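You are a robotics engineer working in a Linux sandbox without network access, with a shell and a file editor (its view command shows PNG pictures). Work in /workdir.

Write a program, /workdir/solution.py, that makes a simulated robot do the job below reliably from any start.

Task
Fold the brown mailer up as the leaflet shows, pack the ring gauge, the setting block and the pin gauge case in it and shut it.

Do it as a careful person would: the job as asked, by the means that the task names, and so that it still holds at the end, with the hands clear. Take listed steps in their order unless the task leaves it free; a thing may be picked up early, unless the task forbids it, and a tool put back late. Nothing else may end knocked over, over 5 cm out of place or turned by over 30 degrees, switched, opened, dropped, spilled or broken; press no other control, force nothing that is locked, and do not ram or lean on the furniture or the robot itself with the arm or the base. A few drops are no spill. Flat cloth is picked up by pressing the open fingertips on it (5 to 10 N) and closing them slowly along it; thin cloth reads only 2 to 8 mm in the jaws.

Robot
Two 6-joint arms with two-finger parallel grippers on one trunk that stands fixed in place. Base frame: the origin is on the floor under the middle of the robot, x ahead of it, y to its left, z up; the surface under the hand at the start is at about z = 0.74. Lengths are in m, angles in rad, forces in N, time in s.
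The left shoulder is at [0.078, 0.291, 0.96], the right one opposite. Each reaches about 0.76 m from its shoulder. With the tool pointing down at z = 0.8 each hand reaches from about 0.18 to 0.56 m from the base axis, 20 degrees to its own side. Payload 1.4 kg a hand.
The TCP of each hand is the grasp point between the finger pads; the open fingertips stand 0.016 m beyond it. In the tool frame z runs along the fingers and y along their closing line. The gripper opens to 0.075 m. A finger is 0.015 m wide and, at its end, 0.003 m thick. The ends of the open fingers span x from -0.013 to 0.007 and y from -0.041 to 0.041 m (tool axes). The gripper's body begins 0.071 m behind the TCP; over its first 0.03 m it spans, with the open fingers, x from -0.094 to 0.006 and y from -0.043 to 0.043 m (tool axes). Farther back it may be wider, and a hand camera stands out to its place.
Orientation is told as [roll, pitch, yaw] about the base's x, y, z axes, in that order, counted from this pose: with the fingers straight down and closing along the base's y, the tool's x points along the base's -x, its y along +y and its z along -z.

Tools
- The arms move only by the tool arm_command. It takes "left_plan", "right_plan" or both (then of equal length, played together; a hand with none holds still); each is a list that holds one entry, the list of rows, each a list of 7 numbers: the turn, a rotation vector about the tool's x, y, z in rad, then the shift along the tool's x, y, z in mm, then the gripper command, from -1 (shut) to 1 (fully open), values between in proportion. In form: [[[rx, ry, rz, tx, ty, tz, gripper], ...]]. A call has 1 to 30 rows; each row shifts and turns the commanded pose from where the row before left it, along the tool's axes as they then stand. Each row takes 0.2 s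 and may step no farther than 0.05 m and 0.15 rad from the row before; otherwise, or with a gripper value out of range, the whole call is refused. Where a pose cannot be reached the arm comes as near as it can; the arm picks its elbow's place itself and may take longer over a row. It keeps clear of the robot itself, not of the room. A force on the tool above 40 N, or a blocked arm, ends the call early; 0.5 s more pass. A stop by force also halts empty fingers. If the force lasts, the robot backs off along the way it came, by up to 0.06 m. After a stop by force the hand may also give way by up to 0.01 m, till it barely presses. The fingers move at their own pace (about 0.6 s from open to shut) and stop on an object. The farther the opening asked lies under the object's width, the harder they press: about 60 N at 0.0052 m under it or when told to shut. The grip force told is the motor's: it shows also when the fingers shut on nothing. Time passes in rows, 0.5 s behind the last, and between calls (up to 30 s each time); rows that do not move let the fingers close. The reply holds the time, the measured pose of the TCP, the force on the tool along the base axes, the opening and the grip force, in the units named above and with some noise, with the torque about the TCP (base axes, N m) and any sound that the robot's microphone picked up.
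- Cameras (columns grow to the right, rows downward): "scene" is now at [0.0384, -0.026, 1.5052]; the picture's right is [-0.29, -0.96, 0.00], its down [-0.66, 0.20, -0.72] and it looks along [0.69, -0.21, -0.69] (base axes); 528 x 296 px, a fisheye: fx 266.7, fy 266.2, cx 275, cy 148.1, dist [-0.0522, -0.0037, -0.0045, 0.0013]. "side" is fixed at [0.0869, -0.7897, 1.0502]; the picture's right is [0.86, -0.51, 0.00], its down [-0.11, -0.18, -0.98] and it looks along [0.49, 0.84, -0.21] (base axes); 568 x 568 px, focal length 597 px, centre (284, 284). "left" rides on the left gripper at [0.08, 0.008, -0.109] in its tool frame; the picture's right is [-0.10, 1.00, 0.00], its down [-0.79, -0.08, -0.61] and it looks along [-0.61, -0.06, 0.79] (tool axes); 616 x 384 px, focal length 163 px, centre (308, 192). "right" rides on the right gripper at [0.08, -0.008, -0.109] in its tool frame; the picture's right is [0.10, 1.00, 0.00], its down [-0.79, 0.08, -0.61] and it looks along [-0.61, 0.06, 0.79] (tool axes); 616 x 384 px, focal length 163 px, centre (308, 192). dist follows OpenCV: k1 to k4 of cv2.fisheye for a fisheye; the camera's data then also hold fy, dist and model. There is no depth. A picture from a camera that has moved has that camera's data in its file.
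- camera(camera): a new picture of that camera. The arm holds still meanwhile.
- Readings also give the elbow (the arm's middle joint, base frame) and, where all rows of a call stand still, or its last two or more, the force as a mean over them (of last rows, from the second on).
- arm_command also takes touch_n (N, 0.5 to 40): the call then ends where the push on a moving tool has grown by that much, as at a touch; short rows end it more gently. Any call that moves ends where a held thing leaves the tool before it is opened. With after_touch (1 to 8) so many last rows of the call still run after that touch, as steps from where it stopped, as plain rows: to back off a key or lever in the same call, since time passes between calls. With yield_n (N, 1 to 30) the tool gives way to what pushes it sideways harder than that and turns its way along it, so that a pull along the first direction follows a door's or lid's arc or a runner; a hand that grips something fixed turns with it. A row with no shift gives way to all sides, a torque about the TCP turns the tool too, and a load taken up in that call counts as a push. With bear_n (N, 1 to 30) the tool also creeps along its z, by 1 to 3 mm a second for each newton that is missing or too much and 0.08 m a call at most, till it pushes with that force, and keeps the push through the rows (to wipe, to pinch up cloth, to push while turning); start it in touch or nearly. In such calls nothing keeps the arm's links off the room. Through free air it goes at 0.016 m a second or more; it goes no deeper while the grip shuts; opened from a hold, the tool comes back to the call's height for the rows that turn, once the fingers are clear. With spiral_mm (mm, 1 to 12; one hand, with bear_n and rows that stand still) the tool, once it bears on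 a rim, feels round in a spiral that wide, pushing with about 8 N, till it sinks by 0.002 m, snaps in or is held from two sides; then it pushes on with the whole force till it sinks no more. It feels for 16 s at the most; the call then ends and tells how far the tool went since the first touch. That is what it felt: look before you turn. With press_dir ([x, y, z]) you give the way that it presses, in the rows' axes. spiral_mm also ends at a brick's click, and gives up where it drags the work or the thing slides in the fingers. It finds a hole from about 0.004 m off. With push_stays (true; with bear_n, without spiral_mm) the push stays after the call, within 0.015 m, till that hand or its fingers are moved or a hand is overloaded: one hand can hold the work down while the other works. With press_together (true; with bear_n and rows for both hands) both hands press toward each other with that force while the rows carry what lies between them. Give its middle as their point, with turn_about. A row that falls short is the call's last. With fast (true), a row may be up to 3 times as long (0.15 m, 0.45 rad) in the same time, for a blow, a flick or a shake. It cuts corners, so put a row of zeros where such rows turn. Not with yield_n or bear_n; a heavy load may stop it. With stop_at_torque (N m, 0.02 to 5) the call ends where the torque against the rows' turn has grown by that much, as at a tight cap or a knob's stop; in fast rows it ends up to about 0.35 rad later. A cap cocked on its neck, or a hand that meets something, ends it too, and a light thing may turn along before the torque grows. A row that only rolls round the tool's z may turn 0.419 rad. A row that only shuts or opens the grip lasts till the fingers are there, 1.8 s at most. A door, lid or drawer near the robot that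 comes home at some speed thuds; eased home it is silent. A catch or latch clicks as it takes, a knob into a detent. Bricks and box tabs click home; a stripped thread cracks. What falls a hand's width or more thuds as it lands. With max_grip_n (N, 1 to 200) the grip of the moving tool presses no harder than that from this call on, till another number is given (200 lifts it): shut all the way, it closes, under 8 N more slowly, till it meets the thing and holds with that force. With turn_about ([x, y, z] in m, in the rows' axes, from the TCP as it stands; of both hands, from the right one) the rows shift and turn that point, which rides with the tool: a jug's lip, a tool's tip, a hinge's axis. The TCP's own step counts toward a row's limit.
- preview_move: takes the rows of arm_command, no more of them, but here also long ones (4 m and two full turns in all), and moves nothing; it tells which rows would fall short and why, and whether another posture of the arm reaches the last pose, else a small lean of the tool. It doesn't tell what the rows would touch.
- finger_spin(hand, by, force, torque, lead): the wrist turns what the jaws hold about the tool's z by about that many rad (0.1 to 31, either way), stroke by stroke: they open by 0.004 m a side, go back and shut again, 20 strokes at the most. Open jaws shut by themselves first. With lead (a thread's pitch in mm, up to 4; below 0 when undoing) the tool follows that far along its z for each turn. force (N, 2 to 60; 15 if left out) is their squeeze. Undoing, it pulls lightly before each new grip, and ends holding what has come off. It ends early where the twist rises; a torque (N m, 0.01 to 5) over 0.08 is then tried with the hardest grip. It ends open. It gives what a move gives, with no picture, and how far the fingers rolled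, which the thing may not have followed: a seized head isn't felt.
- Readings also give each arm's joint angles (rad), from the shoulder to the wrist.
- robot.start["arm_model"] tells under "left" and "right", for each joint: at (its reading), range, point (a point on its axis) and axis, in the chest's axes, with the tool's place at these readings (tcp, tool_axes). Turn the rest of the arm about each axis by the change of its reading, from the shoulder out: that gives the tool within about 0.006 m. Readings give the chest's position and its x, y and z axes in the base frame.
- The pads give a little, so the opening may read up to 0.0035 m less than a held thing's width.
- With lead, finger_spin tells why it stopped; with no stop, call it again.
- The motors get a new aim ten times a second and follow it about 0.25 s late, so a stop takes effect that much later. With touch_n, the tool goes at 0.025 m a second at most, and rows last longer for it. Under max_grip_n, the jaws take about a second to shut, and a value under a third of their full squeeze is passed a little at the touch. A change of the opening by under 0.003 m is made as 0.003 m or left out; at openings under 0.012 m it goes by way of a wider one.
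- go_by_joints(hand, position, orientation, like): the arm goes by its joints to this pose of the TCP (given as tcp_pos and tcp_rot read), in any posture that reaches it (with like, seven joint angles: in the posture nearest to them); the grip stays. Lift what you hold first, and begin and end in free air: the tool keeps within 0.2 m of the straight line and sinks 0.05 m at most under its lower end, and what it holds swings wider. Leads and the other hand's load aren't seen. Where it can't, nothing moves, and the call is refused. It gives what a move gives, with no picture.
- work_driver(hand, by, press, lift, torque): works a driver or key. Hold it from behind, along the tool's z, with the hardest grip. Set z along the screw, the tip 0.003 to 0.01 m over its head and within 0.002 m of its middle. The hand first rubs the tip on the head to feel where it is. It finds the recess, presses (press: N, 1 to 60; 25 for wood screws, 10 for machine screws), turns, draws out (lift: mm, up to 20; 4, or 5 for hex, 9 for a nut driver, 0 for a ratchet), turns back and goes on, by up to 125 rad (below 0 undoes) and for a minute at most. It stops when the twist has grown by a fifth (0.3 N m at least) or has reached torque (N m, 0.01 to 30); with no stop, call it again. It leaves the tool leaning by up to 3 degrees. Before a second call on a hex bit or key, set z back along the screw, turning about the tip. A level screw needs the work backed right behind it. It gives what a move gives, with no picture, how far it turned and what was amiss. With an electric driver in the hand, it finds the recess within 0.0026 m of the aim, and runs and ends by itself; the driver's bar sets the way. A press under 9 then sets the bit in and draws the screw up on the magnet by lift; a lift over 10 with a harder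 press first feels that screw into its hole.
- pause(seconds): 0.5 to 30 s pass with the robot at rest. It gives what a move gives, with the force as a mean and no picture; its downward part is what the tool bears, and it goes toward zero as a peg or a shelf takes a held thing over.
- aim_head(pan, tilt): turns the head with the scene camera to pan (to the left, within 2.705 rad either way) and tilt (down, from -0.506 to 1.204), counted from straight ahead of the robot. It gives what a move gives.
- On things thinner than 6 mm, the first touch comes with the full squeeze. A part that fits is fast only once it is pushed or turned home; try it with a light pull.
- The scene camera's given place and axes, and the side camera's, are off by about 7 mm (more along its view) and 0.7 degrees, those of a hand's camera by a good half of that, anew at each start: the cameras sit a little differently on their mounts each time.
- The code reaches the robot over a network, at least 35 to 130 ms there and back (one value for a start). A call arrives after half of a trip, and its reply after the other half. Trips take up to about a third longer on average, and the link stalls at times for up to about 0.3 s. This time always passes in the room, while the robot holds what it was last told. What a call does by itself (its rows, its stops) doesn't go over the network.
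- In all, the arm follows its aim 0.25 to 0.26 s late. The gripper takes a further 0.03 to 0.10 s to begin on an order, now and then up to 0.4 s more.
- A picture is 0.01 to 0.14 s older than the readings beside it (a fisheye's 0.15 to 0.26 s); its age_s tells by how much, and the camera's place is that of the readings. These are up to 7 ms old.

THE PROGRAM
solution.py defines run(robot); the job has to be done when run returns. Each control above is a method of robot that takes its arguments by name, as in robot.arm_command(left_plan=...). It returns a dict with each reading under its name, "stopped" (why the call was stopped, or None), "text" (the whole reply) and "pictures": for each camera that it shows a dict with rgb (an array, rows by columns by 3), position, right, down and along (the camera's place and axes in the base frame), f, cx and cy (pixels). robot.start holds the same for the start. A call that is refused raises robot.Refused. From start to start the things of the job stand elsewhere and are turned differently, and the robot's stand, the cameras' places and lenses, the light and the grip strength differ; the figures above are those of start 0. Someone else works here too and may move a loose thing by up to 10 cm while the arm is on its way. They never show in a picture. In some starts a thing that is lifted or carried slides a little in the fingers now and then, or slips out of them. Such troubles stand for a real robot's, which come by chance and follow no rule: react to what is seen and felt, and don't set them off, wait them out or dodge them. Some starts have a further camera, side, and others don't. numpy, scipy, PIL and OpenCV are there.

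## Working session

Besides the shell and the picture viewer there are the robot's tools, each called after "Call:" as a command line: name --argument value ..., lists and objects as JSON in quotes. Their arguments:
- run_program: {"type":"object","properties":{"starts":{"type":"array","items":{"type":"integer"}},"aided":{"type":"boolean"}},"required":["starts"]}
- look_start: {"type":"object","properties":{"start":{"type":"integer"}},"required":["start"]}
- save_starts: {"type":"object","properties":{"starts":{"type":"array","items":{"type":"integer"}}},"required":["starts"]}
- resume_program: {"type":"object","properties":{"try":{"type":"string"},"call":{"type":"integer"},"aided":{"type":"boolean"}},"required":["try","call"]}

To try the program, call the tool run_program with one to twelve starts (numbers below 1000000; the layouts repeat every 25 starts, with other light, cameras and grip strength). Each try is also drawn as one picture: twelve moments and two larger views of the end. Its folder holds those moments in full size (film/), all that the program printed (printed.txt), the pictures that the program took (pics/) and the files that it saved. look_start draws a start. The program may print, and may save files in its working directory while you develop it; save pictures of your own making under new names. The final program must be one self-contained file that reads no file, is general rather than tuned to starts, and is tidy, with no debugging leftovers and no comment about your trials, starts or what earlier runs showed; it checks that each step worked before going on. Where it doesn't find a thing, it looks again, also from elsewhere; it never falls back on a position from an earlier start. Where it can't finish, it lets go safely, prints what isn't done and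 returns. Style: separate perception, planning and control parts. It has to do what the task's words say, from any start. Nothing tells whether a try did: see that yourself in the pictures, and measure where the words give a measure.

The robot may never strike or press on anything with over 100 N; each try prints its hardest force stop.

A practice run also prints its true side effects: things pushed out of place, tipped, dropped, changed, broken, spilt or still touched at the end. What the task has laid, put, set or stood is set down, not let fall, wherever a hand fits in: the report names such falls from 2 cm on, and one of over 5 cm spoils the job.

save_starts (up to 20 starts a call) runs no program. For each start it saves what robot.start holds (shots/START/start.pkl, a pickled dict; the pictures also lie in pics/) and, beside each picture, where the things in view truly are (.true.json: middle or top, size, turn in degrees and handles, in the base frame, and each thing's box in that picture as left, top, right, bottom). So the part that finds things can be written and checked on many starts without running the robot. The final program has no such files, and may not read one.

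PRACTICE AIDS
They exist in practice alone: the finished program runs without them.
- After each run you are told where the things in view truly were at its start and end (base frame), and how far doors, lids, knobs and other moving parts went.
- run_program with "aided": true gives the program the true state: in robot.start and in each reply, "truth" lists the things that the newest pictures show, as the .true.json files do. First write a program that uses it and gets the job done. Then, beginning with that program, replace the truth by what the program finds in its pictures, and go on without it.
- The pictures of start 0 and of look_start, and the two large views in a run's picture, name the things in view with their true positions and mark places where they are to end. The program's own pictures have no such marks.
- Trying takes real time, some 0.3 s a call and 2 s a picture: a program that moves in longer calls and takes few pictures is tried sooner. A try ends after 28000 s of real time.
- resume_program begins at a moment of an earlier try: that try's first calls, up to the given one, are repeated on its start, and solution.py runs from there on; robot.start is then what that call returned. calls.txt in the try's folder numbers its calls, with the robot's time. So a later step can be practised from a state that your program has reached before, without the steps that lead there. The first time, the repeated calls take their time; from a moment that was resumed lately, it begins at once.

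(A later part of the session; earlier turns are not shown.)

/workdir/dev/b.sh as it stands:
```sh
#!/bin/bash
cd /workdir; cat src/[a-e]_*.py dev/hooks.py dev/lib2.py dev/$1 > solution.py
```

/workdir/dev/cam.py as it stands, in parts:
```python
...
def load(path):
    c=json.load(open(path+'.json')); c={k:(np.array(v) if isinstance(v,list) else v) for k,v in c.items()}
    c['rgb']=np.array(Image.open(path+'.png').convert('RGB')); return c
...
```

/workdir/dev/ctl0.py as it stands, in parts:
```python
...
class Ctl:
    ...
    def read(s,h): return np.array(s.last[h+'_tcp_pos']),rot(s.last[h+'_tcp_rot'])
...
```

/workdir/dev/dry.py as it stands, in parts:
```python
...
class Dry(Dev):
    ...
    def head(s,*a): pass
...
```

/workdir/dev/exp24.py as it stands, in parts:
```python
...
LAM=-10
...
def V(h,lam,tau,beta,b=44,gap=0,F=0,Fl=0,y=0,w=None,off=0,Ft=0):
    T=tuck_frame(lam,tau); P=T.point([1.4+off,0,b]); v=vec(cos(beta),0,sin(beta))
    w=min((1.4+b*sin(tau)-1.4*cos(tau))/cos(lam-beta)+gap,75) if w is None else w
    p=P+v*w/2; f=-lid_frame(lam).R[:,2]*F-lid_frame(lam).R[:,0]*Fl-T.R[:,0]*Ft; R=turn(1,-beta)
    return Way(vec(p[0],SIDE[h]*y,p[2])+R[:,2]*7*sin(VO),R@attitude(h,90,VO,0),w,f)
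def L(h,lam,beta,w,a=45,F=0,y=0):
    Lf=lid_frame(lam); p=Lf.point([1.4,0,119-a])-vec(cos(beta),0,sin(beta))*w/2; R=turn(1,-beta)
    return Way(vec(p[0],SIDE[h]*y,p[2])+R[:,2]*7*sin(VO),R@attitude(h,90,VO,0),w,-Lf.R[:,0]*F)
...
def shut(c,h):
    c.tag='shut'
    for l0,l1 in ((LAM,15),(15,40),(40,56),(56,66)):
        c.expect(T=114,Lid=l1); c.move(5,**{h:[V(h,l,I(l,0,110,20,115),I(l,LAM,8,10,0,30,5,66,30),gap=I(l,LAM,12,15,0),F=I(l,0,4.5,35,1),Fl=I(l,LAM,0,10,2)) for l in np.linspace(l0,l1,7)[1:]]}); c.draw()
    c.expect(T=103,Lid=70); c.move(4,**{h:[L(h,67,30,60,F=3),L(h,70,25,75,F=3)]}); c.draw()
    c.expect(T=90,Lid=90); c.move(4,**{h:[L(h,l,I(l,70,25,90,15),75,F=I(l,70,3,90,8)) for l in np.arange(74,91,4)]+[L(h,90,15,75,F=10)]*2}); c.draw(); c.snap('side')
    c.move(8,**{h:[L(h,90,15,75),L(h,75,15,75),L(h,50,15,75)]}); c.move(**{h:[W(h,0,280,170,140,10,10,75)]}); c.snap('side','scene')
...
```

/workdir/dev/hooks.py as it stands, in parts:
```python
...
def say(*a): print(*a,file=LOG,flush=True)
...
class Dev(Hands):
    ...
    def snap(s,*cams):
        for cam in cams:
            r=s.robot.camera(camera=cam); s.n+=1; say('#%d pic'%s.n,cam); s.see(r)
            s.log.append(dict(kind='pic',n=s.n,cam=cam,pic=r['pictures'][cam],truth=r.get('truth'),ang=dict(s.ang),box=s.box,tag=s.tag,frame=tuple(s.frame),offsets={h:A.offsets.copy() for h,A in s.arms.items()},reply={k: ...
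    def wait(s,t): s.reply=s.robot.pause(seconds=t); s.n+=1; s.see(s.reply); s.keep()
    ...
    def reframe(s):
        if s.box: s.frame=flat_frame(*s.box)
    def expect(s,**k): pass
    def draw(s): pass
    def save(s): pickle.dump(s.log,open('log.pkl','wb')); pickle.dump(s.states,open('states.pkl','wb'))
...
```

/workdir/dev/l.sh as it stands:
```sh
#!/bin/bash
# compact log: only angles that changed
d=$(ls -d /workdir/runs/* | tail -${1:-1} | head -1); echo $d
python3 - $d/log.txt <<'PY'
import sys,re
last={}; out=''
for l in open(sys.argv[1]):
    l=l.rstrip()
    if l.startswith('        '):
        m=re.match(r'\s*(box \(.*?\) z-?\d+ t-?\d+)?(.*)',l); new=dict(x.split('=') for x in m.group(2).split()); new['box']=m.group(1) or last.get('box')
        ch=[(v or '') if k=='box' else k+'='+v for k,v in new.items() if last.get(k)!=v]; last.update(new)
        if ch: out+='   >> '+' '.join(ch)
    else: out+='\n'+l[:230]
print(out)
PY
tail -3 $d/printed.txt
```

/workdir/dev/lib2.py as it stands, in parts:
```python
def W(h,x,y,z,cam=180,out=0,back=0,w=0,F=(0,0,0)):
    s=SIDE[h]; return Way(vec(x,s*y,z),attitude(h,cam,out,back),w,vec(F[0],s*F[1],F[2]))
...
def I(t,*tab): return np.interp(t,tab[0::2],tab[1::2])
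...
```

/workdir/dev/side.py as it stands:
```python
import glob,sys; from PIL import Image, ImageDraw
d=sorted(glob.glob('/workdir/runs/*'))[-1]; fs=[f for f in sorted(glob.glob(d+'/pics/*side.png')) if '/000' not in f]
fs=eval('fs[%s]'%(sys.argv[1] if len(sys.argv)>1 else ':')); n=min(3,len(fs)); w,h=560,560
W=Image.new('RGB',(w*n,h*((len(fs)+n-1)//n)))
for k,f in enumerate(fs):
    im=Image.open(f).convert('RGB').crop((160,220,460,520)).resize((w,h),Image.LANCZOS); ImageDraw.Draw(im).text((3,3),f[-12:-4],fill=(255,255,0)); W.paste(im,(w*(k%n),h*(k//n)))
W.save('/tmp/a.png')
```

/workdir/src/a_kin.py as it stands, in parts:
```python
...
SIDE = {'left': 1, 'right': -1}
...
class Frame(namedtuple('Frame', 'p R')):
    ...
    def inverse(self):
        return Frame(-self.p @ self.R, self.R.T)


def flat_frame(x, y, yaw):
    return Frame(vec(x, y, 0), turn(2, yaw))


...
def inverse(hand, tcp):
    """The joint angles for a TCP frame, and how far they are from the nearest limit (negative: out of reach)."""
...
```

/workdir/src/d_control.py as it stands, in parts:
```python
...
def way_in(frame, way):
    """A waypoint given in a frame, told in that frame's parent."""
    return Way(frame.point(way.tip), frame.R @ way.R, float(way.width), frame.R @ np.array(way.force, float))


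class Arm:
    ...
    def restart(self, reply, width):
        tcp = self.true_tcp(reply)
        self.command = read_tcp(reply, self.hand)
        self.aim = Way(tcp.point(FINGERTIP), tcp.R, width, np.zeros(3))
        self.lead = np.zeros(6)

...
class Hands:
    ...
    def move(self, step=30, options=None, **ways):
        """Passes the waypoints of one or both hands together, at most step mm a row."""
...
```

Call:
resume_program --try "072_start2" --call 313 --aided true

```text
start 2: the program ran to its end; ended at 754 s after 47 calls; force stops 0; side effects: none; picture: runs/073_start2/film.png
truly, at the start (base frame, m): brown mailer middle [0.389, 0.031, 0.741], turned -88.0 degrees; ring gauge middle [0.727, 0.368, 0.748], turned -105.0 degrees; brown mailer inside top [0.393, 0.031, 0.743], turned -88.0 degrees; setting block middle [0.535, 0.274, 0.748], turned 149.0 degrees; pin gauge case middle [0.511, -0.377, 0.748], turned -105.0 degrees; brown mailer right front ear middle [0.297, -0.1, 0.741], turned to -0.0 degrees (shut 90.0, open 0.0); brown mailer front wall middle [0.292, 0.027, 0.741], turned to 0.0 degrees (shut 90.0, open 0.0); brown mailer right outer wall middle [0.394, -0.109, 0.741], turned to -0.0 degrees (shut 90.0, open 0.0); brown mailer right wall top middle [0.396, -0.149, 0.741], turned to 0.0 degrees (shut 90.0, open 0.0); brown mailer right inner wall middle [0.397, -0.188, 0.741], turned to 0.0 degrees (shut 90.0, open 0.0); brown mailer right back ear middle [0.491, -0.093, 0.741], turned to 0.0 degrees (shut 90.0, open 0.0); brown mailer left front ear middle [0.288, 0.155, 0.741], turned to -0.0 degrees (shut 90.0, open 0.0); brown mailer back wall middle [0.488, 0.034, 0.741], turned to -0.0 degrees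 (shut 90.0, open 0.0); brown mailer left inner wall middle [0.382, 0.25, 0.741], turned to 0.0 degrees (shut 90.0, open 0.0); brown mailer left outer wall middle [0.385, 0.171, 0.741], turned to 0.0 degrees (shut 90.0, open 0.0); brown mailer left wall top middle [0.383, 0.211, 0.741], turned to 0.0 degrees (shut 90.0, open 0.0)
truly, at the end (base frame, m): brown mailer middle [0.401, -0.014, 0.741], turned -89.0 degrees; ring gauge middle [0.401, 0.036, 0.751], turned -103.0 degrees; setting block middle [0.404, -0.019, 0.751], turned -179.0 degrees; pin gauge case middle [0.405, -0.067, 0.751], turned -174.0 degrees; brown mailer left wall top middle [0.399, 0.086, 0.815], turned to 89.5 degrees (shut 90.0, open 0.0); brown mailer right wall top middle [0.403, -0.115, 0.814], turned to 91.7 degrees (shut 90.0, open 0.0); brown mailer right lid wing middle [0.401, -0.102, 0.832], turned to 99.6 degrees (shut 90.0, open 0.0); brown mailer left lid wing middle [0.397, 0.071, 0.832], turned to 102.9 degrees (shut 90.0, open 0.0); brown mailer left outer wall middle [0.399, 0.089, 0.778], turned to 89.6 degrees (shut 90.0, open 0.0); brown mailer right outer wall middle [0.404, -0.118, 0.778], turned to 89.6 degrees (shut 90.0, open 0.0); brown mailer left inner wall middle [0.399, 0.082, 0.779], turned to 90.0 degrees (shut 90.0, open 0.0); brown mailer right inner wall middle [0.403, -0.111, 0.778], turned to 87.7 degrees (shut 90.0, open 0.0); brown mailer tuck flap middle [0.34, -0.016, 0.875], turned to 67.5 degrees (shut 90.0, open 0.0); brown mailer lid middle [0.416, -0.014, 0.853], turned to 49.9 degrees (shut 90.0, open 0.0); brown mailer back wall middle [0.462, -0.013, 0.778], turned to 90.5 degrees (shut 90.0, open 0.0); brown mailer front wall middle [0.34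, -0.016, 0.778], turned to 90.7 degrees (shut 90.0, open 0.0)
truly, parts that move: brown mailer right front ear turns from 90 (shut) to 0 (open) degrees: -0 at the start, -0 to -0 on the way, -0 at the end; brown mailer front wall turns from 90 (shut) to 0 (open) degrees: 0 at the start, 0 to 91.1 on the way, 90.7 at the end; brown mailer right outer wall turns from 90 (shut) to 0 (open) degrees: -0 at the start, -0 to 89.6 on the way, 89.6 at the end; brown mailer right wall top turns from 90 (shut) to 0 (open) degrees: 0 at the start, 0 to 92.7 on the way, 91.7 at the end; brown mailer right inner wall turns from 90 (shut) to 0 (open) degrees: 0 at the start, 0 to 87.7 on the way, 87.7 at the end; brown mailer right back ear turns from 90 (shut) to 0 (open) degrees: 0 at the start, 0 to 89.6 on the way, 89.6 at the end; brown mailer left front ear turns from 90 (shut) to 0 (open) degrees: -0 at the start, -0 to -0 on the way, -0 at the end; brown mailer back wall turns from 90 (shut) to 0 (open) degrees: -0 at the start, -0 to 91.1 on the way, 90.5 at the end
```

```bash
cd /workdir/dev; ./l.sh | cut -c1-200; python3 side.py
```

```text
/workdir/runs/073_start2
   >> Lid=-15 Lbe=90 Lo=90 Lt=91 Li=89 Lw=2 Rbe=90 Ro=90 Rt=93 Ri=87 Rw=1 box (398 -12 -1) z0 t0
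restored /workdir/runs/072_start2/states.pkl 87
#88 663s hold | r (91 -130 245) err(-2 0 3) F(-5 1 -2) w58.7 | l (105 192 105) err(0 -1 0) F(-6 -2 1) w23.6   >> B=89
#89 666s hold | r (91 -58 224) err(-3 1 2) F(-1 0 1) w58.7
#90 669s hold | r (79 -58 224) err(2 -1 7) F(1 0 12) w2.0   >> Lt=90 Rt=92 Lid=-11 T=18 B=90 box (399 -12 -1) z0 t0
#91 670s wing | l (105 136 105) err(0 -1 0) F(-6 -2 1) w23.6   >> T=19
#92 671s wing | l (85 136 109) err(1 -1 0) F(6 2 -1) w23.6   >> Lw=10
#93 673s wing | l (70 132 112) err(-11 -7 1) F(6 3 -2) w39.1 | r (79 -58 224) err(4 0 7) F(-1 -2 10) w2.0   >> Lw=49 Lid=-13 F=90 T=20 B=91 box (398 -12 0) z0 t0
#94 674s wing | l (60 117 113) err(-15 -12 3) F(4 3 -1) w53.6 | r (79 -58 224) err(4 1 6) F(2 -2 9) w2.0   >> Lw=81 Lid=-14 T=22
#95 676s wing | l (56 93 114) err(-8 -13 6) F(2 3 0) w53.7 | r (79 -58 224) err(4 1 6) F(2 -3 11) w2.0   >> Lw=107
#96 677s wing | l (60 76 113) err(-2 -8 5) F(-2 1 1) w44.0 | r (79 -58 224) err(3 0 5) F(0 -3 9) w2.0   >> Lw=129
#97 679s wing | l (61 65 113) err(-1 1 3) F(0 3 1) w22.3 | r (79 -58 224) err(4 0 6) F(2 -1 11) w2.0   >> Lw=148
#98 686s wing | l (66 60 112) err(0 5 2) F(-4 4 2) w6.3 | r (79 -58 224) err(3 0 6) F(2 -1 11) w2.0   >> Lw=172 Lid=-13 box (397 -13 0) z0 t0
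#99 688s wing | l (66 60 112) err(0 6 -3) F(-1 5 15) w6.1
#100 pic side
#101 690s wing | r (79 -58 224) err(3 1 9) F(1 0 0) w30.3   >> Lid=-14 T=10
#102 693s wing | r (91 -190 263) err(0 -1 1) F(4 -1 2) w60.0
#103 695s wing | r (105 -136 105) err(-2 3 4) F(-5 2 0) w24.0
#104 696s wing | r (85 -136 109) err(1 3 0) F(5 -3 -2) w24.0   >> Rw=14
#105 698s wing | r (70 -132 112) err(-15 9 2) F(3 -2 -1) w38.6 | l (66 60 112) err(1 5 -3) F(-1 6 14) w6.5   >> Rw=51 box (396 -13 -1) z0 t0
#106 699s wing | r (60 -117 113) err(-19 13 4) F(2 -4 -1) w54.2 | l (66 60 112) err(2 4 -3) F(-1 6 14) w6.5   >> Rw=79
#107 701s wing | r (56 -93 114) err(-12 3 7) F(1 -6 -1) w54.1 | l (66 60 112) err(2 4 -3) F(1 7 15) w6.5   >> Rw=92
#108 702s wing | r (60 -76 113) err(4 -2 7) F(1 -4 0) w44.5 | l (66 60 112) err(2 5 -3) F(-1 6 14) w6.1   >> Rw=112 box (402 -16 3) z0 t0
#109 704s wing | r (61 -65 113) err(7 -12 6) F(2 -8 2) w23.1 | l (66 60 112) err(2 6 -4) F(0 3 14) w6.1   >> Rw=128 Lid=-15 box (399 -14 1) z0 t0
#110 706s wing | r (66 -60 112) err(6 -17 6) F(-3 -10 4) w4.3 | l (66 60 112) err(1 6 -4) F(0 4 15) w6.1   >> Li=90 Rw=172 Lid=-12 box (397 -13 0) z1 t0
#111 707s wing | r (66 -60 112) err(6 -17 2) F(-2 -10 19) w4.3   >> box (397 -13 0) z0 t0
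#112 pic side
#113 709s wing | r (66 -60 112) err(6 -16 6) F(-4 -8 2) w4.3   >> box (397 -13 0) z1 t0
#114 714s wing | r (20 -159 120) err(-1 1 2) F(5 -2 -2) w50.0   >> Rw=100 Lid=-14 B=90 box (399 -14 1) z0 t0
#115 718s tuck | r (120 0 244) err(-2 1 0) F(3 0 2) w10.4
#116 722s tuck | r (78 0 236) err(-8 -2 0) F(4 0 5) w51.7   >> Lid=-9 T=57
#117 725s tuck | r (66 0 193) err(1 -4 -5) F(-1 -1 2) w55.4   >> Lid=-12 T=113
#118 pic side
#119 726s tuck | l (66 60 112) err(1 4 1) F(0 4 1) w6.1   >> T=114
#120 732s tuck | l (20 159 120) err(3 0 0) F(4 1 0) w50.0   >> Lw=104
#121 734s tuck | l (20 280 160) err(0 0 2) F(-1 -2 -3) w59.8   >> Ri=88
#122 pic side
#123 pic left
#124 737s shut | r (17 0 167) err(-13 -5 -2) F(4 0 2) w43.5   >> Lw=103 Lid=22 T=102 B=91
#125 740s shut | r (-12 0 135) err(-8 -3 5) F(1 -1 5) w46.7   >> Lid=40 T=101
#126 743s shut | r (-24 0 111) err(-10 -3 2) F(0 0 3) w50.2   >> Lid=56 T=99
#127 744s shut | r (-27 0 95) err(-13 -4 -5) F(-1 -1 4) w50.0   >> Lid=71 F=91 T=92 box (401 -14 1) z0 t0
#128 746s shut | r (-43 0 89) err(-7 -4 -2) F(0 -2 2) w75.0   >> T=72 box (400 -14 1) z0 t0
#129 748s shut | r (-50 0 70) err(-9 -7 -1) F(-4 -3 12) w74.6   >> Lid=87 T=52
#130 pic side
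#131 752s shut | r (-32 0 117) err(-6 2 5) F(-1 0 -2) w74.8   >> Lid=57 T=70 box (401 -14 1) z0 t0
#132 754s shut | r (0 -280 170) err(-1 0 1) F(-3 1 -1) w74.6   >> Lid=50 T=68 B=90
#133 pic side
#134 pic scene
```

```bash
cd /workdir/dev; python3 - <<'E'
s=open('exp24.py').read()
s=s.split('def shut')[0]+'''def shut(c,h):
    c.tag='shut'
    def S(l,gap=0): return V(h,l,I(l,0,110,20,116),I(l,LAM,8,10,0,30,2,66,32),gap=I(l,LAM,12,15,0)+gap,F=I(l,0,3,35,0.5),Fl=I(l,15,0,40,1))
    for l0,l1 in ((LAM,15),(15,38)):
        c.expect(T=114,Lid=l1); c.move(5,**{h:[S(l) for l in np.linspace(l0,l1,7)[1:]]}); c.draw()
    def Q(l): a=S(l); return a._replace(width=a.width-9)
    c.move(2,dict(max_grip_n=12),**{h:[Q(38)]*6}); say(c.reply[h+'_grip_force'])
    for l0,l1 in ((38,52),(52,60),(60,66)):
        c.expect(T=114,Lid=l1); c.move(4,**{h:[Q(l) for l in np.linspace(l0,l1,4)[1:]]}); say(c.reply[h+'_grip_force'])
    c.snap('side')
    c.expect(T=103,Lid=70); c.move(3,**{h:[L(h,67,30,55,F=2)]}); c.move(4,dict(max_grip_n=200),**{h:[L(h,70,25,75,F=3)]}); c.draw()
    c.expect(T=90,Lid=90); c.move(4,**{h:[L(h,l,I(l,70,25,90,15),75,F=I(l,70,3,90,8)) for l in np.arange(74,91,4)]+[L(h,90,15,75,F=10)]*2}); c.draw(); c.snap('side')
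    c.move(8,**{h:[L(h,90,15,75),L(h,75,15,75),L(h,50,15,75)]}); c.move(**{h:[W(h,0,280,170,140,10,10,75)]}); c.snap('side','scene'); c.wait(30); c.snap('scene')
def experiment(c):
    c.reframe(); c.guard=30; shut(c,'right')
'''
open('exp25.py','w').write(s)
E
./b.sh exp25.py; sed -n 349p ../runs/073_start2/calls.txt
```

```text
349 733.8 s camera
```

Call:
resume_program --try "073_start2" --call 347 --aided true

```text
start 2: the program ran to its end; ended at 790 s after 17 calls; force stops 0; side effects: none; picture: runs/074_start2/film.png
truly, at the start (base frame, m): brown mailer middle [0.389, 0.031, 0.741], turned -88.0 degrees; ring gauge middle [0.727, 0.368, 0.748], turned -105.0 degrees; brown mailer inside top [0.393, 0.031, 0.743], turned -88.0 degrees; setting block middle [0.535, 0.274, 0.748], turned 149.0 degrees; pin gauge case middle [0.511, -0.377, 0.748], turned -105.0 degrees; brown mailer right front ear middle [0.297, -0.1, 0.741], turned to -0.0 degrees (shut 90.0, open 0.0); brown mailer front wall middle [0.292, 0.027, 0.741], turned to 0.0 degrees (shut 90.0, open 0.0); brown mailer right outer wall middle [0.394, -0.109, 0.741], turned to -0.0 degrees (shut 90.0, open 0.0); brown mailer right wall top middle [0.396, -0.149, 0.741], turned to 0.0 degrees (shut 90.0, open 0.0); brown mailer right inner wall middle [0.397, -0.188, 0.741], turned to 0.0 degrees (shut 90.0, open 0.0); brown mailer right back ear middle [0.491, -0.093, 0.741], turned to 0.0 degrees (shut 90.0, open 0.0); brown mailer left front ear middle [0.288, 0.155, 0.741], turned to -0.0 degrees (shut 90.0, open 0.0); brown mailer back wall middle [0.488, 0.034, 0.741], turned to -0.0 degrees (shut 90.0, open 0.0); brown mailer left inner wall middle [0.382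, 0.25, 0.741], turned to 0.0 degrees (shut 90.0, open 0.0); brown mailer left outer wall middle [0.385, 0.171, 0.741], turned to 0.0 degrees (shut 90.0, open 0.0); brown mailer left wall top middle [0.383, 0.211, 0.741], turned to 0.0 degrees (shut 90.0, open 0.0)
truly, at the end (base frame, m): brown mailer middle [0.399, -0.014, 0.741], turned -89.0 degrees; ring gauge middle [0.4, 0.037, 0.751], turned -104.0 degrees; brown mailer inside top [0.403, -0.014, 0.743], turned -89.0 degrees; setting block middle [0.403, -0.018, 0.751], turned -179.0 degrees; pin gauge case middle [0.403, -0.067, 0.751], turned -175.0 degrees; brown mailer left wall top middle [0.398, 0.086, 0.815], turned to 89.6 degrees (shut 90.0, open 0.0); brown mailer right wall top middle [0.401, -0.115, 0.814], turned to 91.8 degrees (shut 90.0, open 0.0); brown mailer left outer wall middle [0.398, 0.089, 0.778], turned to 89.6 degrees (shut 90.0, open 0.0); brown mailer right outer wall middle [0.401, -0.118, 0.778], turned to 89.6 degrees (shut 90.0, open 0.0); brown mailer left inner wall middle [0.398, 0.082, 0.779], turned to 89.8 degrees (shut 90.0, open 0.0); brown mailer left lid wing middle [0.4, 0.072, 0.785], turned to 102.8 degrees (shut 90.0, open 0.0); brown mailer right inner wall middle [0.401, -0.111, 0.778], turned to 87.7 degrees (shut 90.0, open 0.0); brown mailer right lid wing middle [0.402, -0.102, 0.785], turned to 99.7 degrees (shut 90.0, open 0.0); brown mailer lid middle [0.4, -0.014, 0.812], turned to 91.5 degrees (shut 90.0, open 0.0); brown mailer back wall middle [0.46, -0.014, 0.778], turned to 90.8 degrees (shut 90.0, open 0.0); brown mailer tuck flap middle [0.341, -0.015, 0.777], turned to 88.2 degrees (shut 90.0, open 0.0)
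truly, parts that move: brown mailer right front ear turns from 90 (shut) to 0 (open) degrees: -0 at the start, -0 to -0 on the way, -0 at the end; brown mailer front wall turns from 90 (shut) to 0 (open) degrees: 0 at the start, 0 to 90.5 on the way, 89.3 at the end; brown mailer right outer wall turns from 90 (shut) to 0 (open) degrees: -0 at the start, -0 to 89.6 on the way, 89.6 at the end; brown mailer right wall top turns from 90 (shut) to 0 (open) degrees: 0 at the start, 0 to 92.7 on the way, 91.8 at the end; brown mailer right inner wall turns from 90 (shut) to 0 (open) degrees: 0 at the start, 0 to 87.7 on the way, 87.7 at the end; brown mailer right back ear turns from 90 (shut) to 0 (open) degrees: 0 at the start, 0 to 0 on the way, 0 at the end; brown mailer left front ear turns from 90 (shut) to 0 (open) degrees: -0 at the start, -0 to -0 on the way, -0 at the end; brown mailer back wall turns from 90 (shut) to 0 (open) degrees: -0 at the start, -0 to 91.1 on the way, 90.8 at the end
```

```bash
cd /workdir/dev; ./l.sh | cut -c1-200; python3 side.py
```

```text
/workdir/runs/074_start2
   >> F=90 B=90 Lid=-12 T=114 Lbe=90 Lt=90 Lw=104 Ro=90 Rt=92 Ri=88 Rw=100 box (399 -14 1) z0 t0
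restored /workdir/runs/073_start2/states.pkl 121
#122 737s shut | r (18 0 167) err(3 -2 8) F(3 0 3) w44.4   >> Li=90 Lw=103 Lid=10 T=108 B=91
#123 740s shut | r (-9 0 137) err(-1 1 13) F(1 -1 3) w47.6   >> Lid=30 T=107
#124 742s shut | r (-9 0 137) err(1 1 13) F(1 0 4) w37.2   >> Lid=32 T=114
3.3
#125 744s shut | r (-21 0 117) err(-2 1 13) F(1 0 4) w38.4   >> Lid=46
3.0
#126 747s shut | r (-26 0 105) err(-5 2 10) F(-1 0 3) w39.6   >> Lid=56
3.6
#127 748s shut | r (-28 0 96) err(-6 2 8) F(-3 -1 6) w39.6   >> Lid=63 T=112 box (401 -13 1) z0 t0
3.0
#128 pic side
#129 749s shut | r (-32 0 94) err(-5 1 7) F(-1 -2 1) w54.6   >> Lid=61 F=89 T=106
#130 750s shut | r (-43 0 89) err(2 1 10) F(-1 -1 3) w75.0   >> Lid=59
#131 753s shut | r (-50 0 70) err(-10 -6 -7) F(-3 -1 8) w75.0   >> Lid=91 T=88 box (399 -14 1) z0 t0
#132 pic side
#133 756s shut | r (-32 0 117) err(-2 1 6) F(1 0 -1) w75.0   >> Lid=92
#134 759s shut | r (0 -280 170) err(-1 -2 0) F(-4 0 -1) w75.0   >> Lo=90
#135 pic side
#136 pic scene
#138 pic scene
```

```bash
cd /workdir; python3 -c "
from PIL import Image; import glob
fs=sorted(glob.glob('runs/074_start2/pics/*.png')); print(fs)
s=[f for f in fs if 'side' in f]; W=Image.new('RGB',(1680,900))
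for k,f in enumerate(s): W.paste(Image.open(f).convert('RGB').crop((180,240,460,470)).resize((560,460),Image.LANCZOS),(560*k,0))
W.paste(Image.open(fs[-1]).convert('RGB').crop((100,40,450,220)).resize((856,440),Image.LANCZOS),(0,460)); W.save('/tmp/a.png')"
```

```text
['runs/074_start2/pics/424_side.png', 'runs/074_start2/pics/428_side.png', 'runs/074_start2/pics/431_side.png', 'runs/074_start2/pics/432_scene.png', 'runs/074_start2/pics/434_scene.png']
```

View /tmp/a.png

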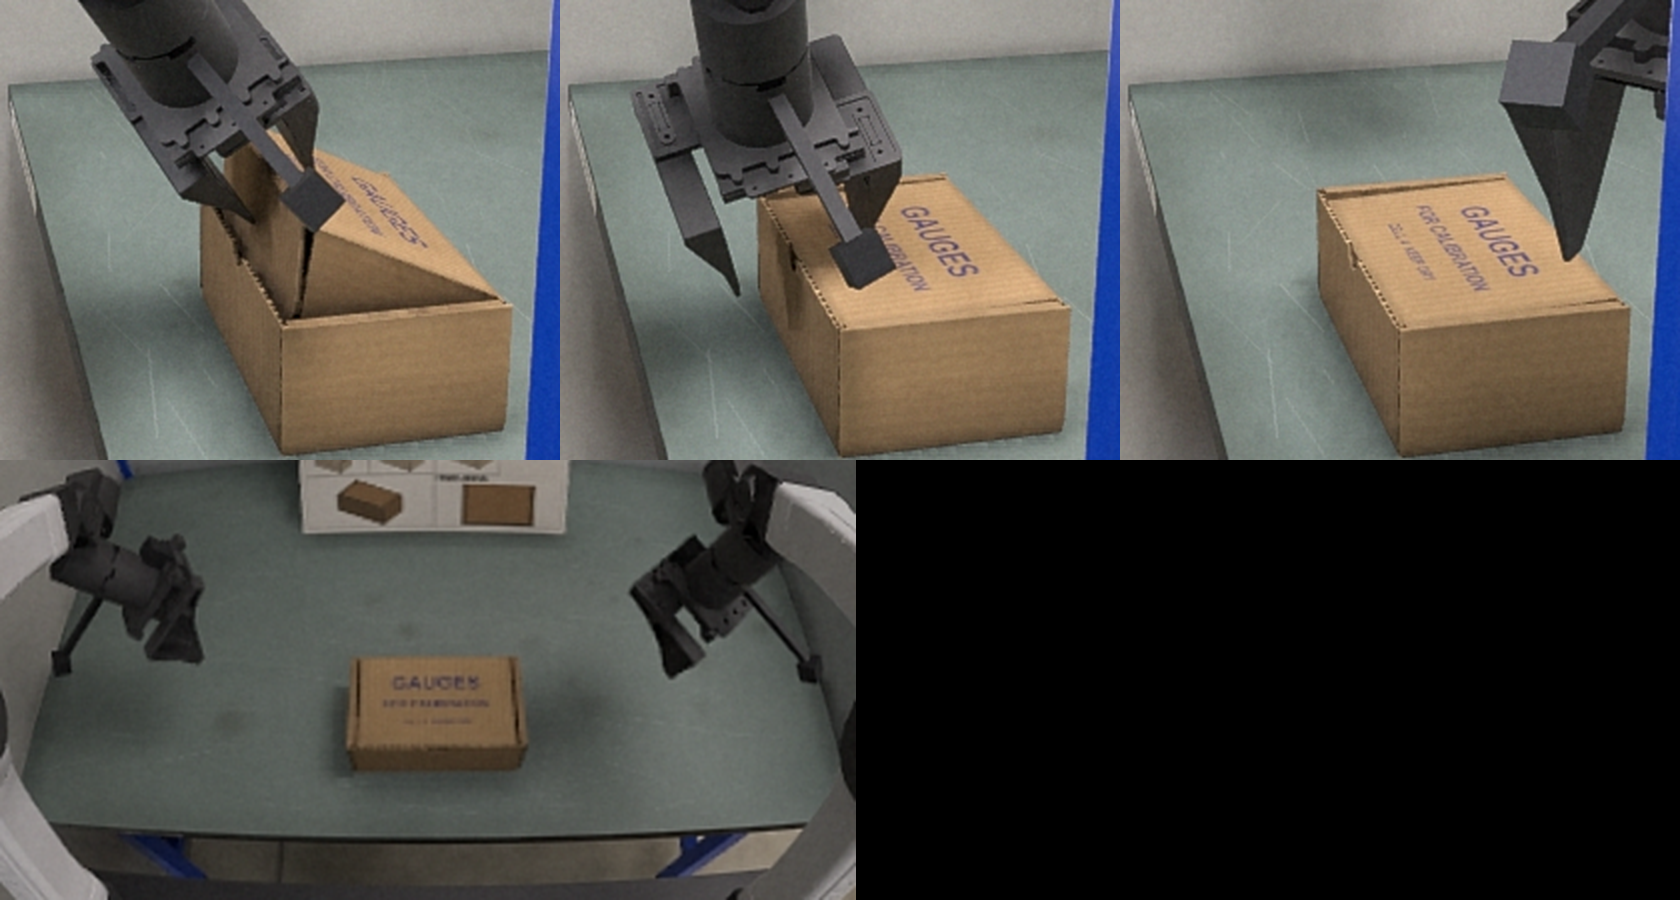

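```bash
cd /workdir; python3 -c "
from PIL import Image, ImageDraw
W=Image.new('RGB',(5*370,5*207))
for k in range(25):
    im=Image.open(f'shots/{k}/pics/000_scene.png').convert('RGB').resize((370,207),Image.LANCZOS); ImageDraw.Draw(im).text((3,3),str(k),fill=(255,255,0)); W.paste(im,(370*(k%5),207*(k//5)))
W.save('/tmp/a.png')
import pickle
s=pickle.load(open('shots/3/start.pkl','rb')); print(list(s)); print({k:(v if k!='rgb' else v.shape) for k,v in s['pictures']['scene'].items()}); print({k:(v if k!='rgb' else v.shape) for k,v in s['pictures']['left'].items()})
for k in range(25):
    s=pickle.load(open(f'shots/{k}/start.pkl','rb')); print(k,s['left_tcp_pos'],s['right_tcp_pos'],s['chest position'],list(s['pictures']),s['pictures']['left']['f'],s['pictures']['scene']['f']) if k<8 else None
"
```

```text
['stopped', 'text', 'time', 'left_tcp_pos', 'left_tcp_rot', 'left_wrist_force', 'left_ft_torque', 'left_width', 'left_grip_force', 'left_joint angles', 'left_elbow', 'right_tcp_pos', 'right_tcp_rot', 'right_wrist_force', 'right_ft_torque', 'right_width', 'right_grip_force', 'right_joint angles', 'right_elbow', 'chest position', 'chest axes', 'head pan, tilt', 'pictures', 'arm_model']
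{'position': array([0.0311, 0.0111, 1.4894]), 'right': array([ 0.1424, -0.9898,  0.    ]), 'down': array([-0.804 , -0.1157, -0.5832]), 'along': array([ 0.5773,  0.083 , -0.8123]), 'f': 266.7, 'cx': 275.0, 'cy': 148.1, 'fy': 266.2, 'dist': array([-0.0522, -0.0037, -0.0045,  0.0013]), 'model': 'fisheye', 'age_s': 0.234, 'rgb': (296, 528, 3)}
{'position': array([0.2135, 0.1673, 1.083 ]), 'right': array([ 0.0956,  0.9953, -0.0152]), 'down': array([ 0.7844, -0.066 ,  0.6167]), 'along': array([ 0.6129, -0.0709, -0.787 ]), 'f': 162.6, 'cx': 308.0, 'cy': 192.0, 'age_s': 0.055, 'rgb': (384, 616, 3)}
0 [0.301, 0.1499, 0.9943] [0.3231, -0.0861, 0.9528] [0.0001, -0.0001, 0.96] ['scene', 'right', 'left', 'side'] 162.6 266.7
1 [0.3246, 0.2159, 0.9989] [0.3123, -0.1174, 0.9753] [0.0, -0.0001, 0.9598] ['scene', 'right', 'left', 'side'] 162.6 266.7
2 [0.2422, 0.4876, 1.0035] [0.2597, -0.0812, 1.0105] [-0.0, 0.0001, 0.9601] ['scene', 'right', 'left', 'side'] 162.6 266.7
3 [0.294, 0.158, 0.9742] [0.2594, -0.0824, 1.0019] [-0.0001, 0.0001, 0.96] ['scene', 'right', 'left', 'side'] 162.6 266.7
4 [0.2938, 0.1647, 1.0221] [0.3081, -0.1293, 0.9523] [-0.0, 0.0, 0.9599] ['scene', 'right', 'left', 'side'] 162.6 266.7
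5 [0.266, 0.0531, 0.9523] [0.2903, -0.2663, 0.9943] [0.0, -0.0001, 0.9598] ['scene', 'right', 'left', 'side'] 162.6 266.7
6 [0.2615, 0.4677, 1.0006] [0.3168, -0.1024, 0.9527] [-0.0002, -0.0, 0.9601] ['scene', 'right', 'left', 'side'] 162.6 266.7
7 [0.3015, 0.1438, 0.9882] [0.2609, -0.077, 1.0147] [0.0002, 0.0, 0.96] ['scene', 'right', 'left', 'side'] 162.6 266.7
```

View /tmp/a.png

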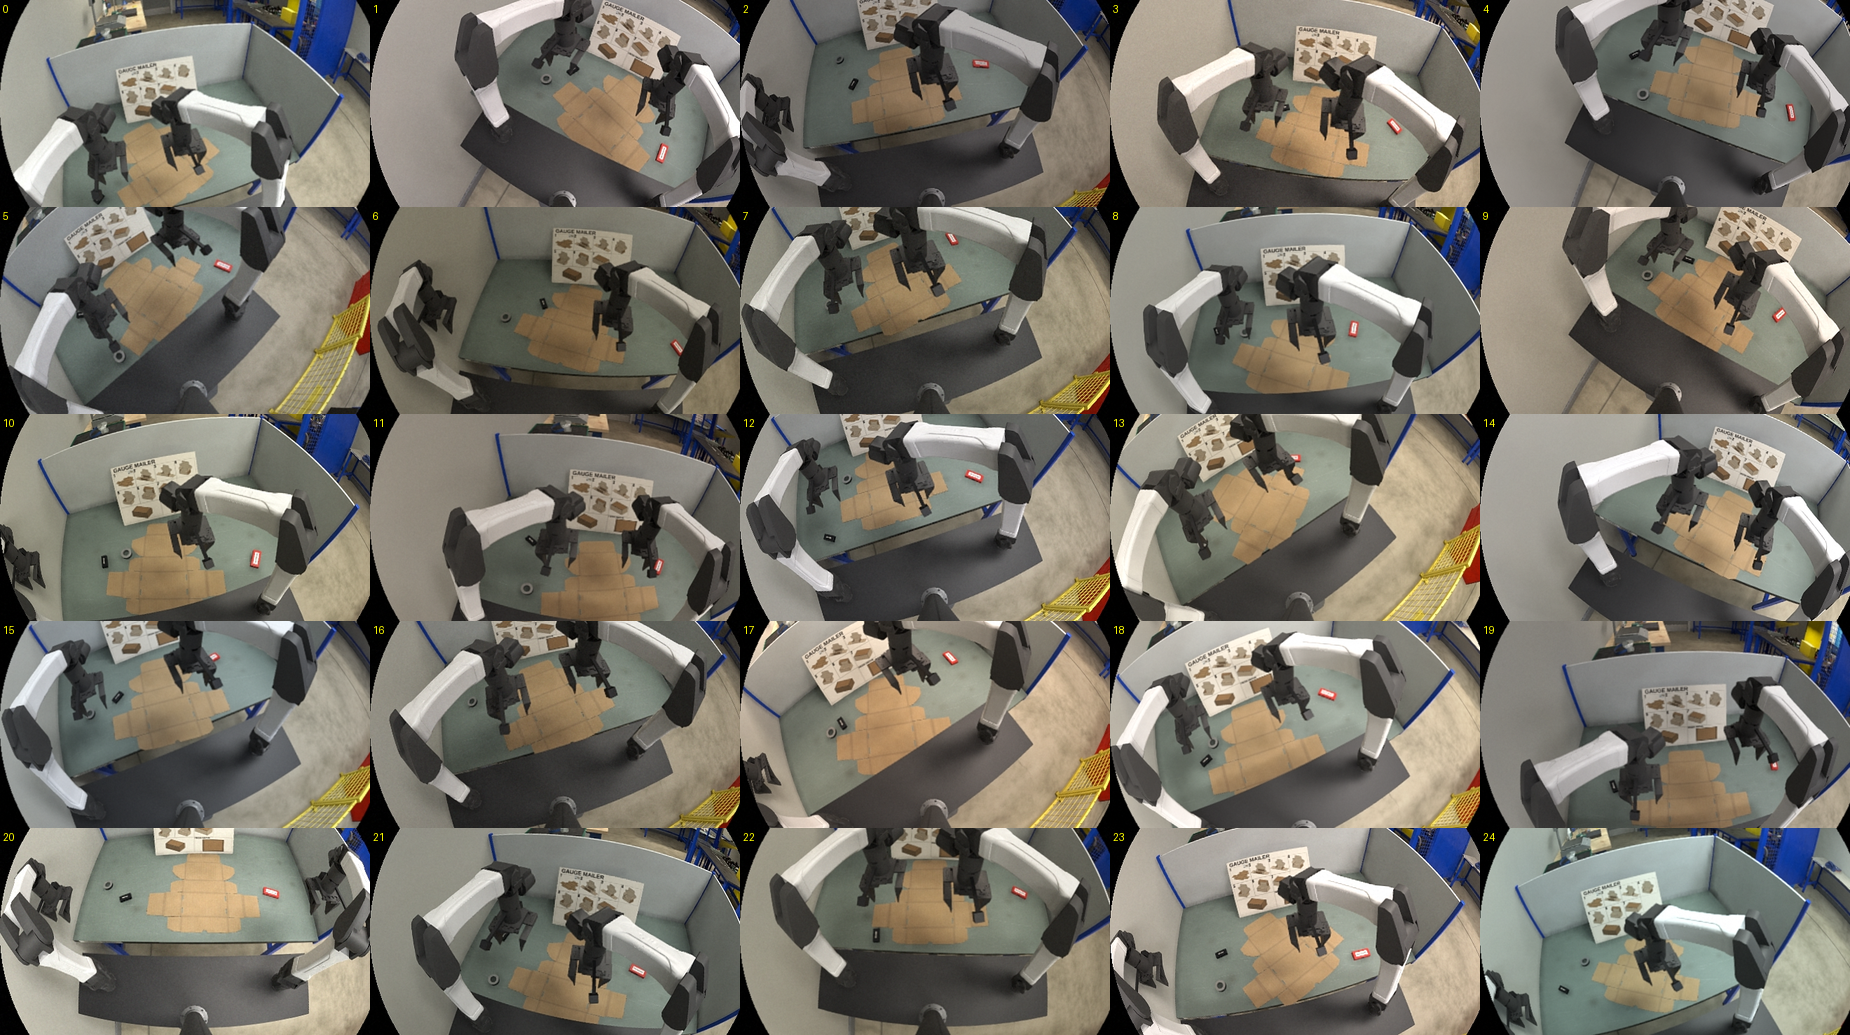

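```bash
cd /workdir/dev; cat > exp26.py <<'E'
POSES=[(20,170,110,180,0,0),(50,60,90,180,10,30),(60,180,100,180,55,12),(0,60,100,235,30,15),(10,40,80,140,15,25),(-40,110,90,90,10,10),(10,190,110,90,42,0),(70,180,100,60,45,22),(70,130,130,100,65,8)]
def park(c,h): return way_in(c.frame.inverse(),W(h,290,420,200,180,0,0,75))
def experiment(c):
    for h,A in c.arms.items(): A.offsets=np.zeros(6); A.restart(c.reply,75)
    c.quiet=True; c.move(45,**{h:[park(c,h)] for h in SIDE}); c.head(0,1.1); c.snap('scene'); c.reframe()
    x,y,_=c.frame.p; c.frame=flat_frame(np.clip(x,340,390),0.6*y,0)
    for h in SIDE:
        for p in POSES:
            c.move(45,**{h:[W(h,*p,75)]*2}); c.snap(h)
        c.move(45,**{h:[park(c,h)]})
E
./b.sh exp26.py; for b in "250 -160 0" "440 60 0" "250 60 0"; do BOX="$b" python3 dry.py | cut -c1-200; echo; done
```

```text
19  [8]: ik r 1@6(-14 9 137 16 44 -117)
20  [10]: ik r 5@0(-13 10 134 21 42 -113)
```

```bash
cd /workdir/dev; sed -i 's/(70,180,100,60,45,22)/(70,180,100,72,45,22)/' exp26.py; ./b.sh exp26.py; BOX="250 -160 0" python3 dry.py | cut -c1-200
```

```text
(no output)
```

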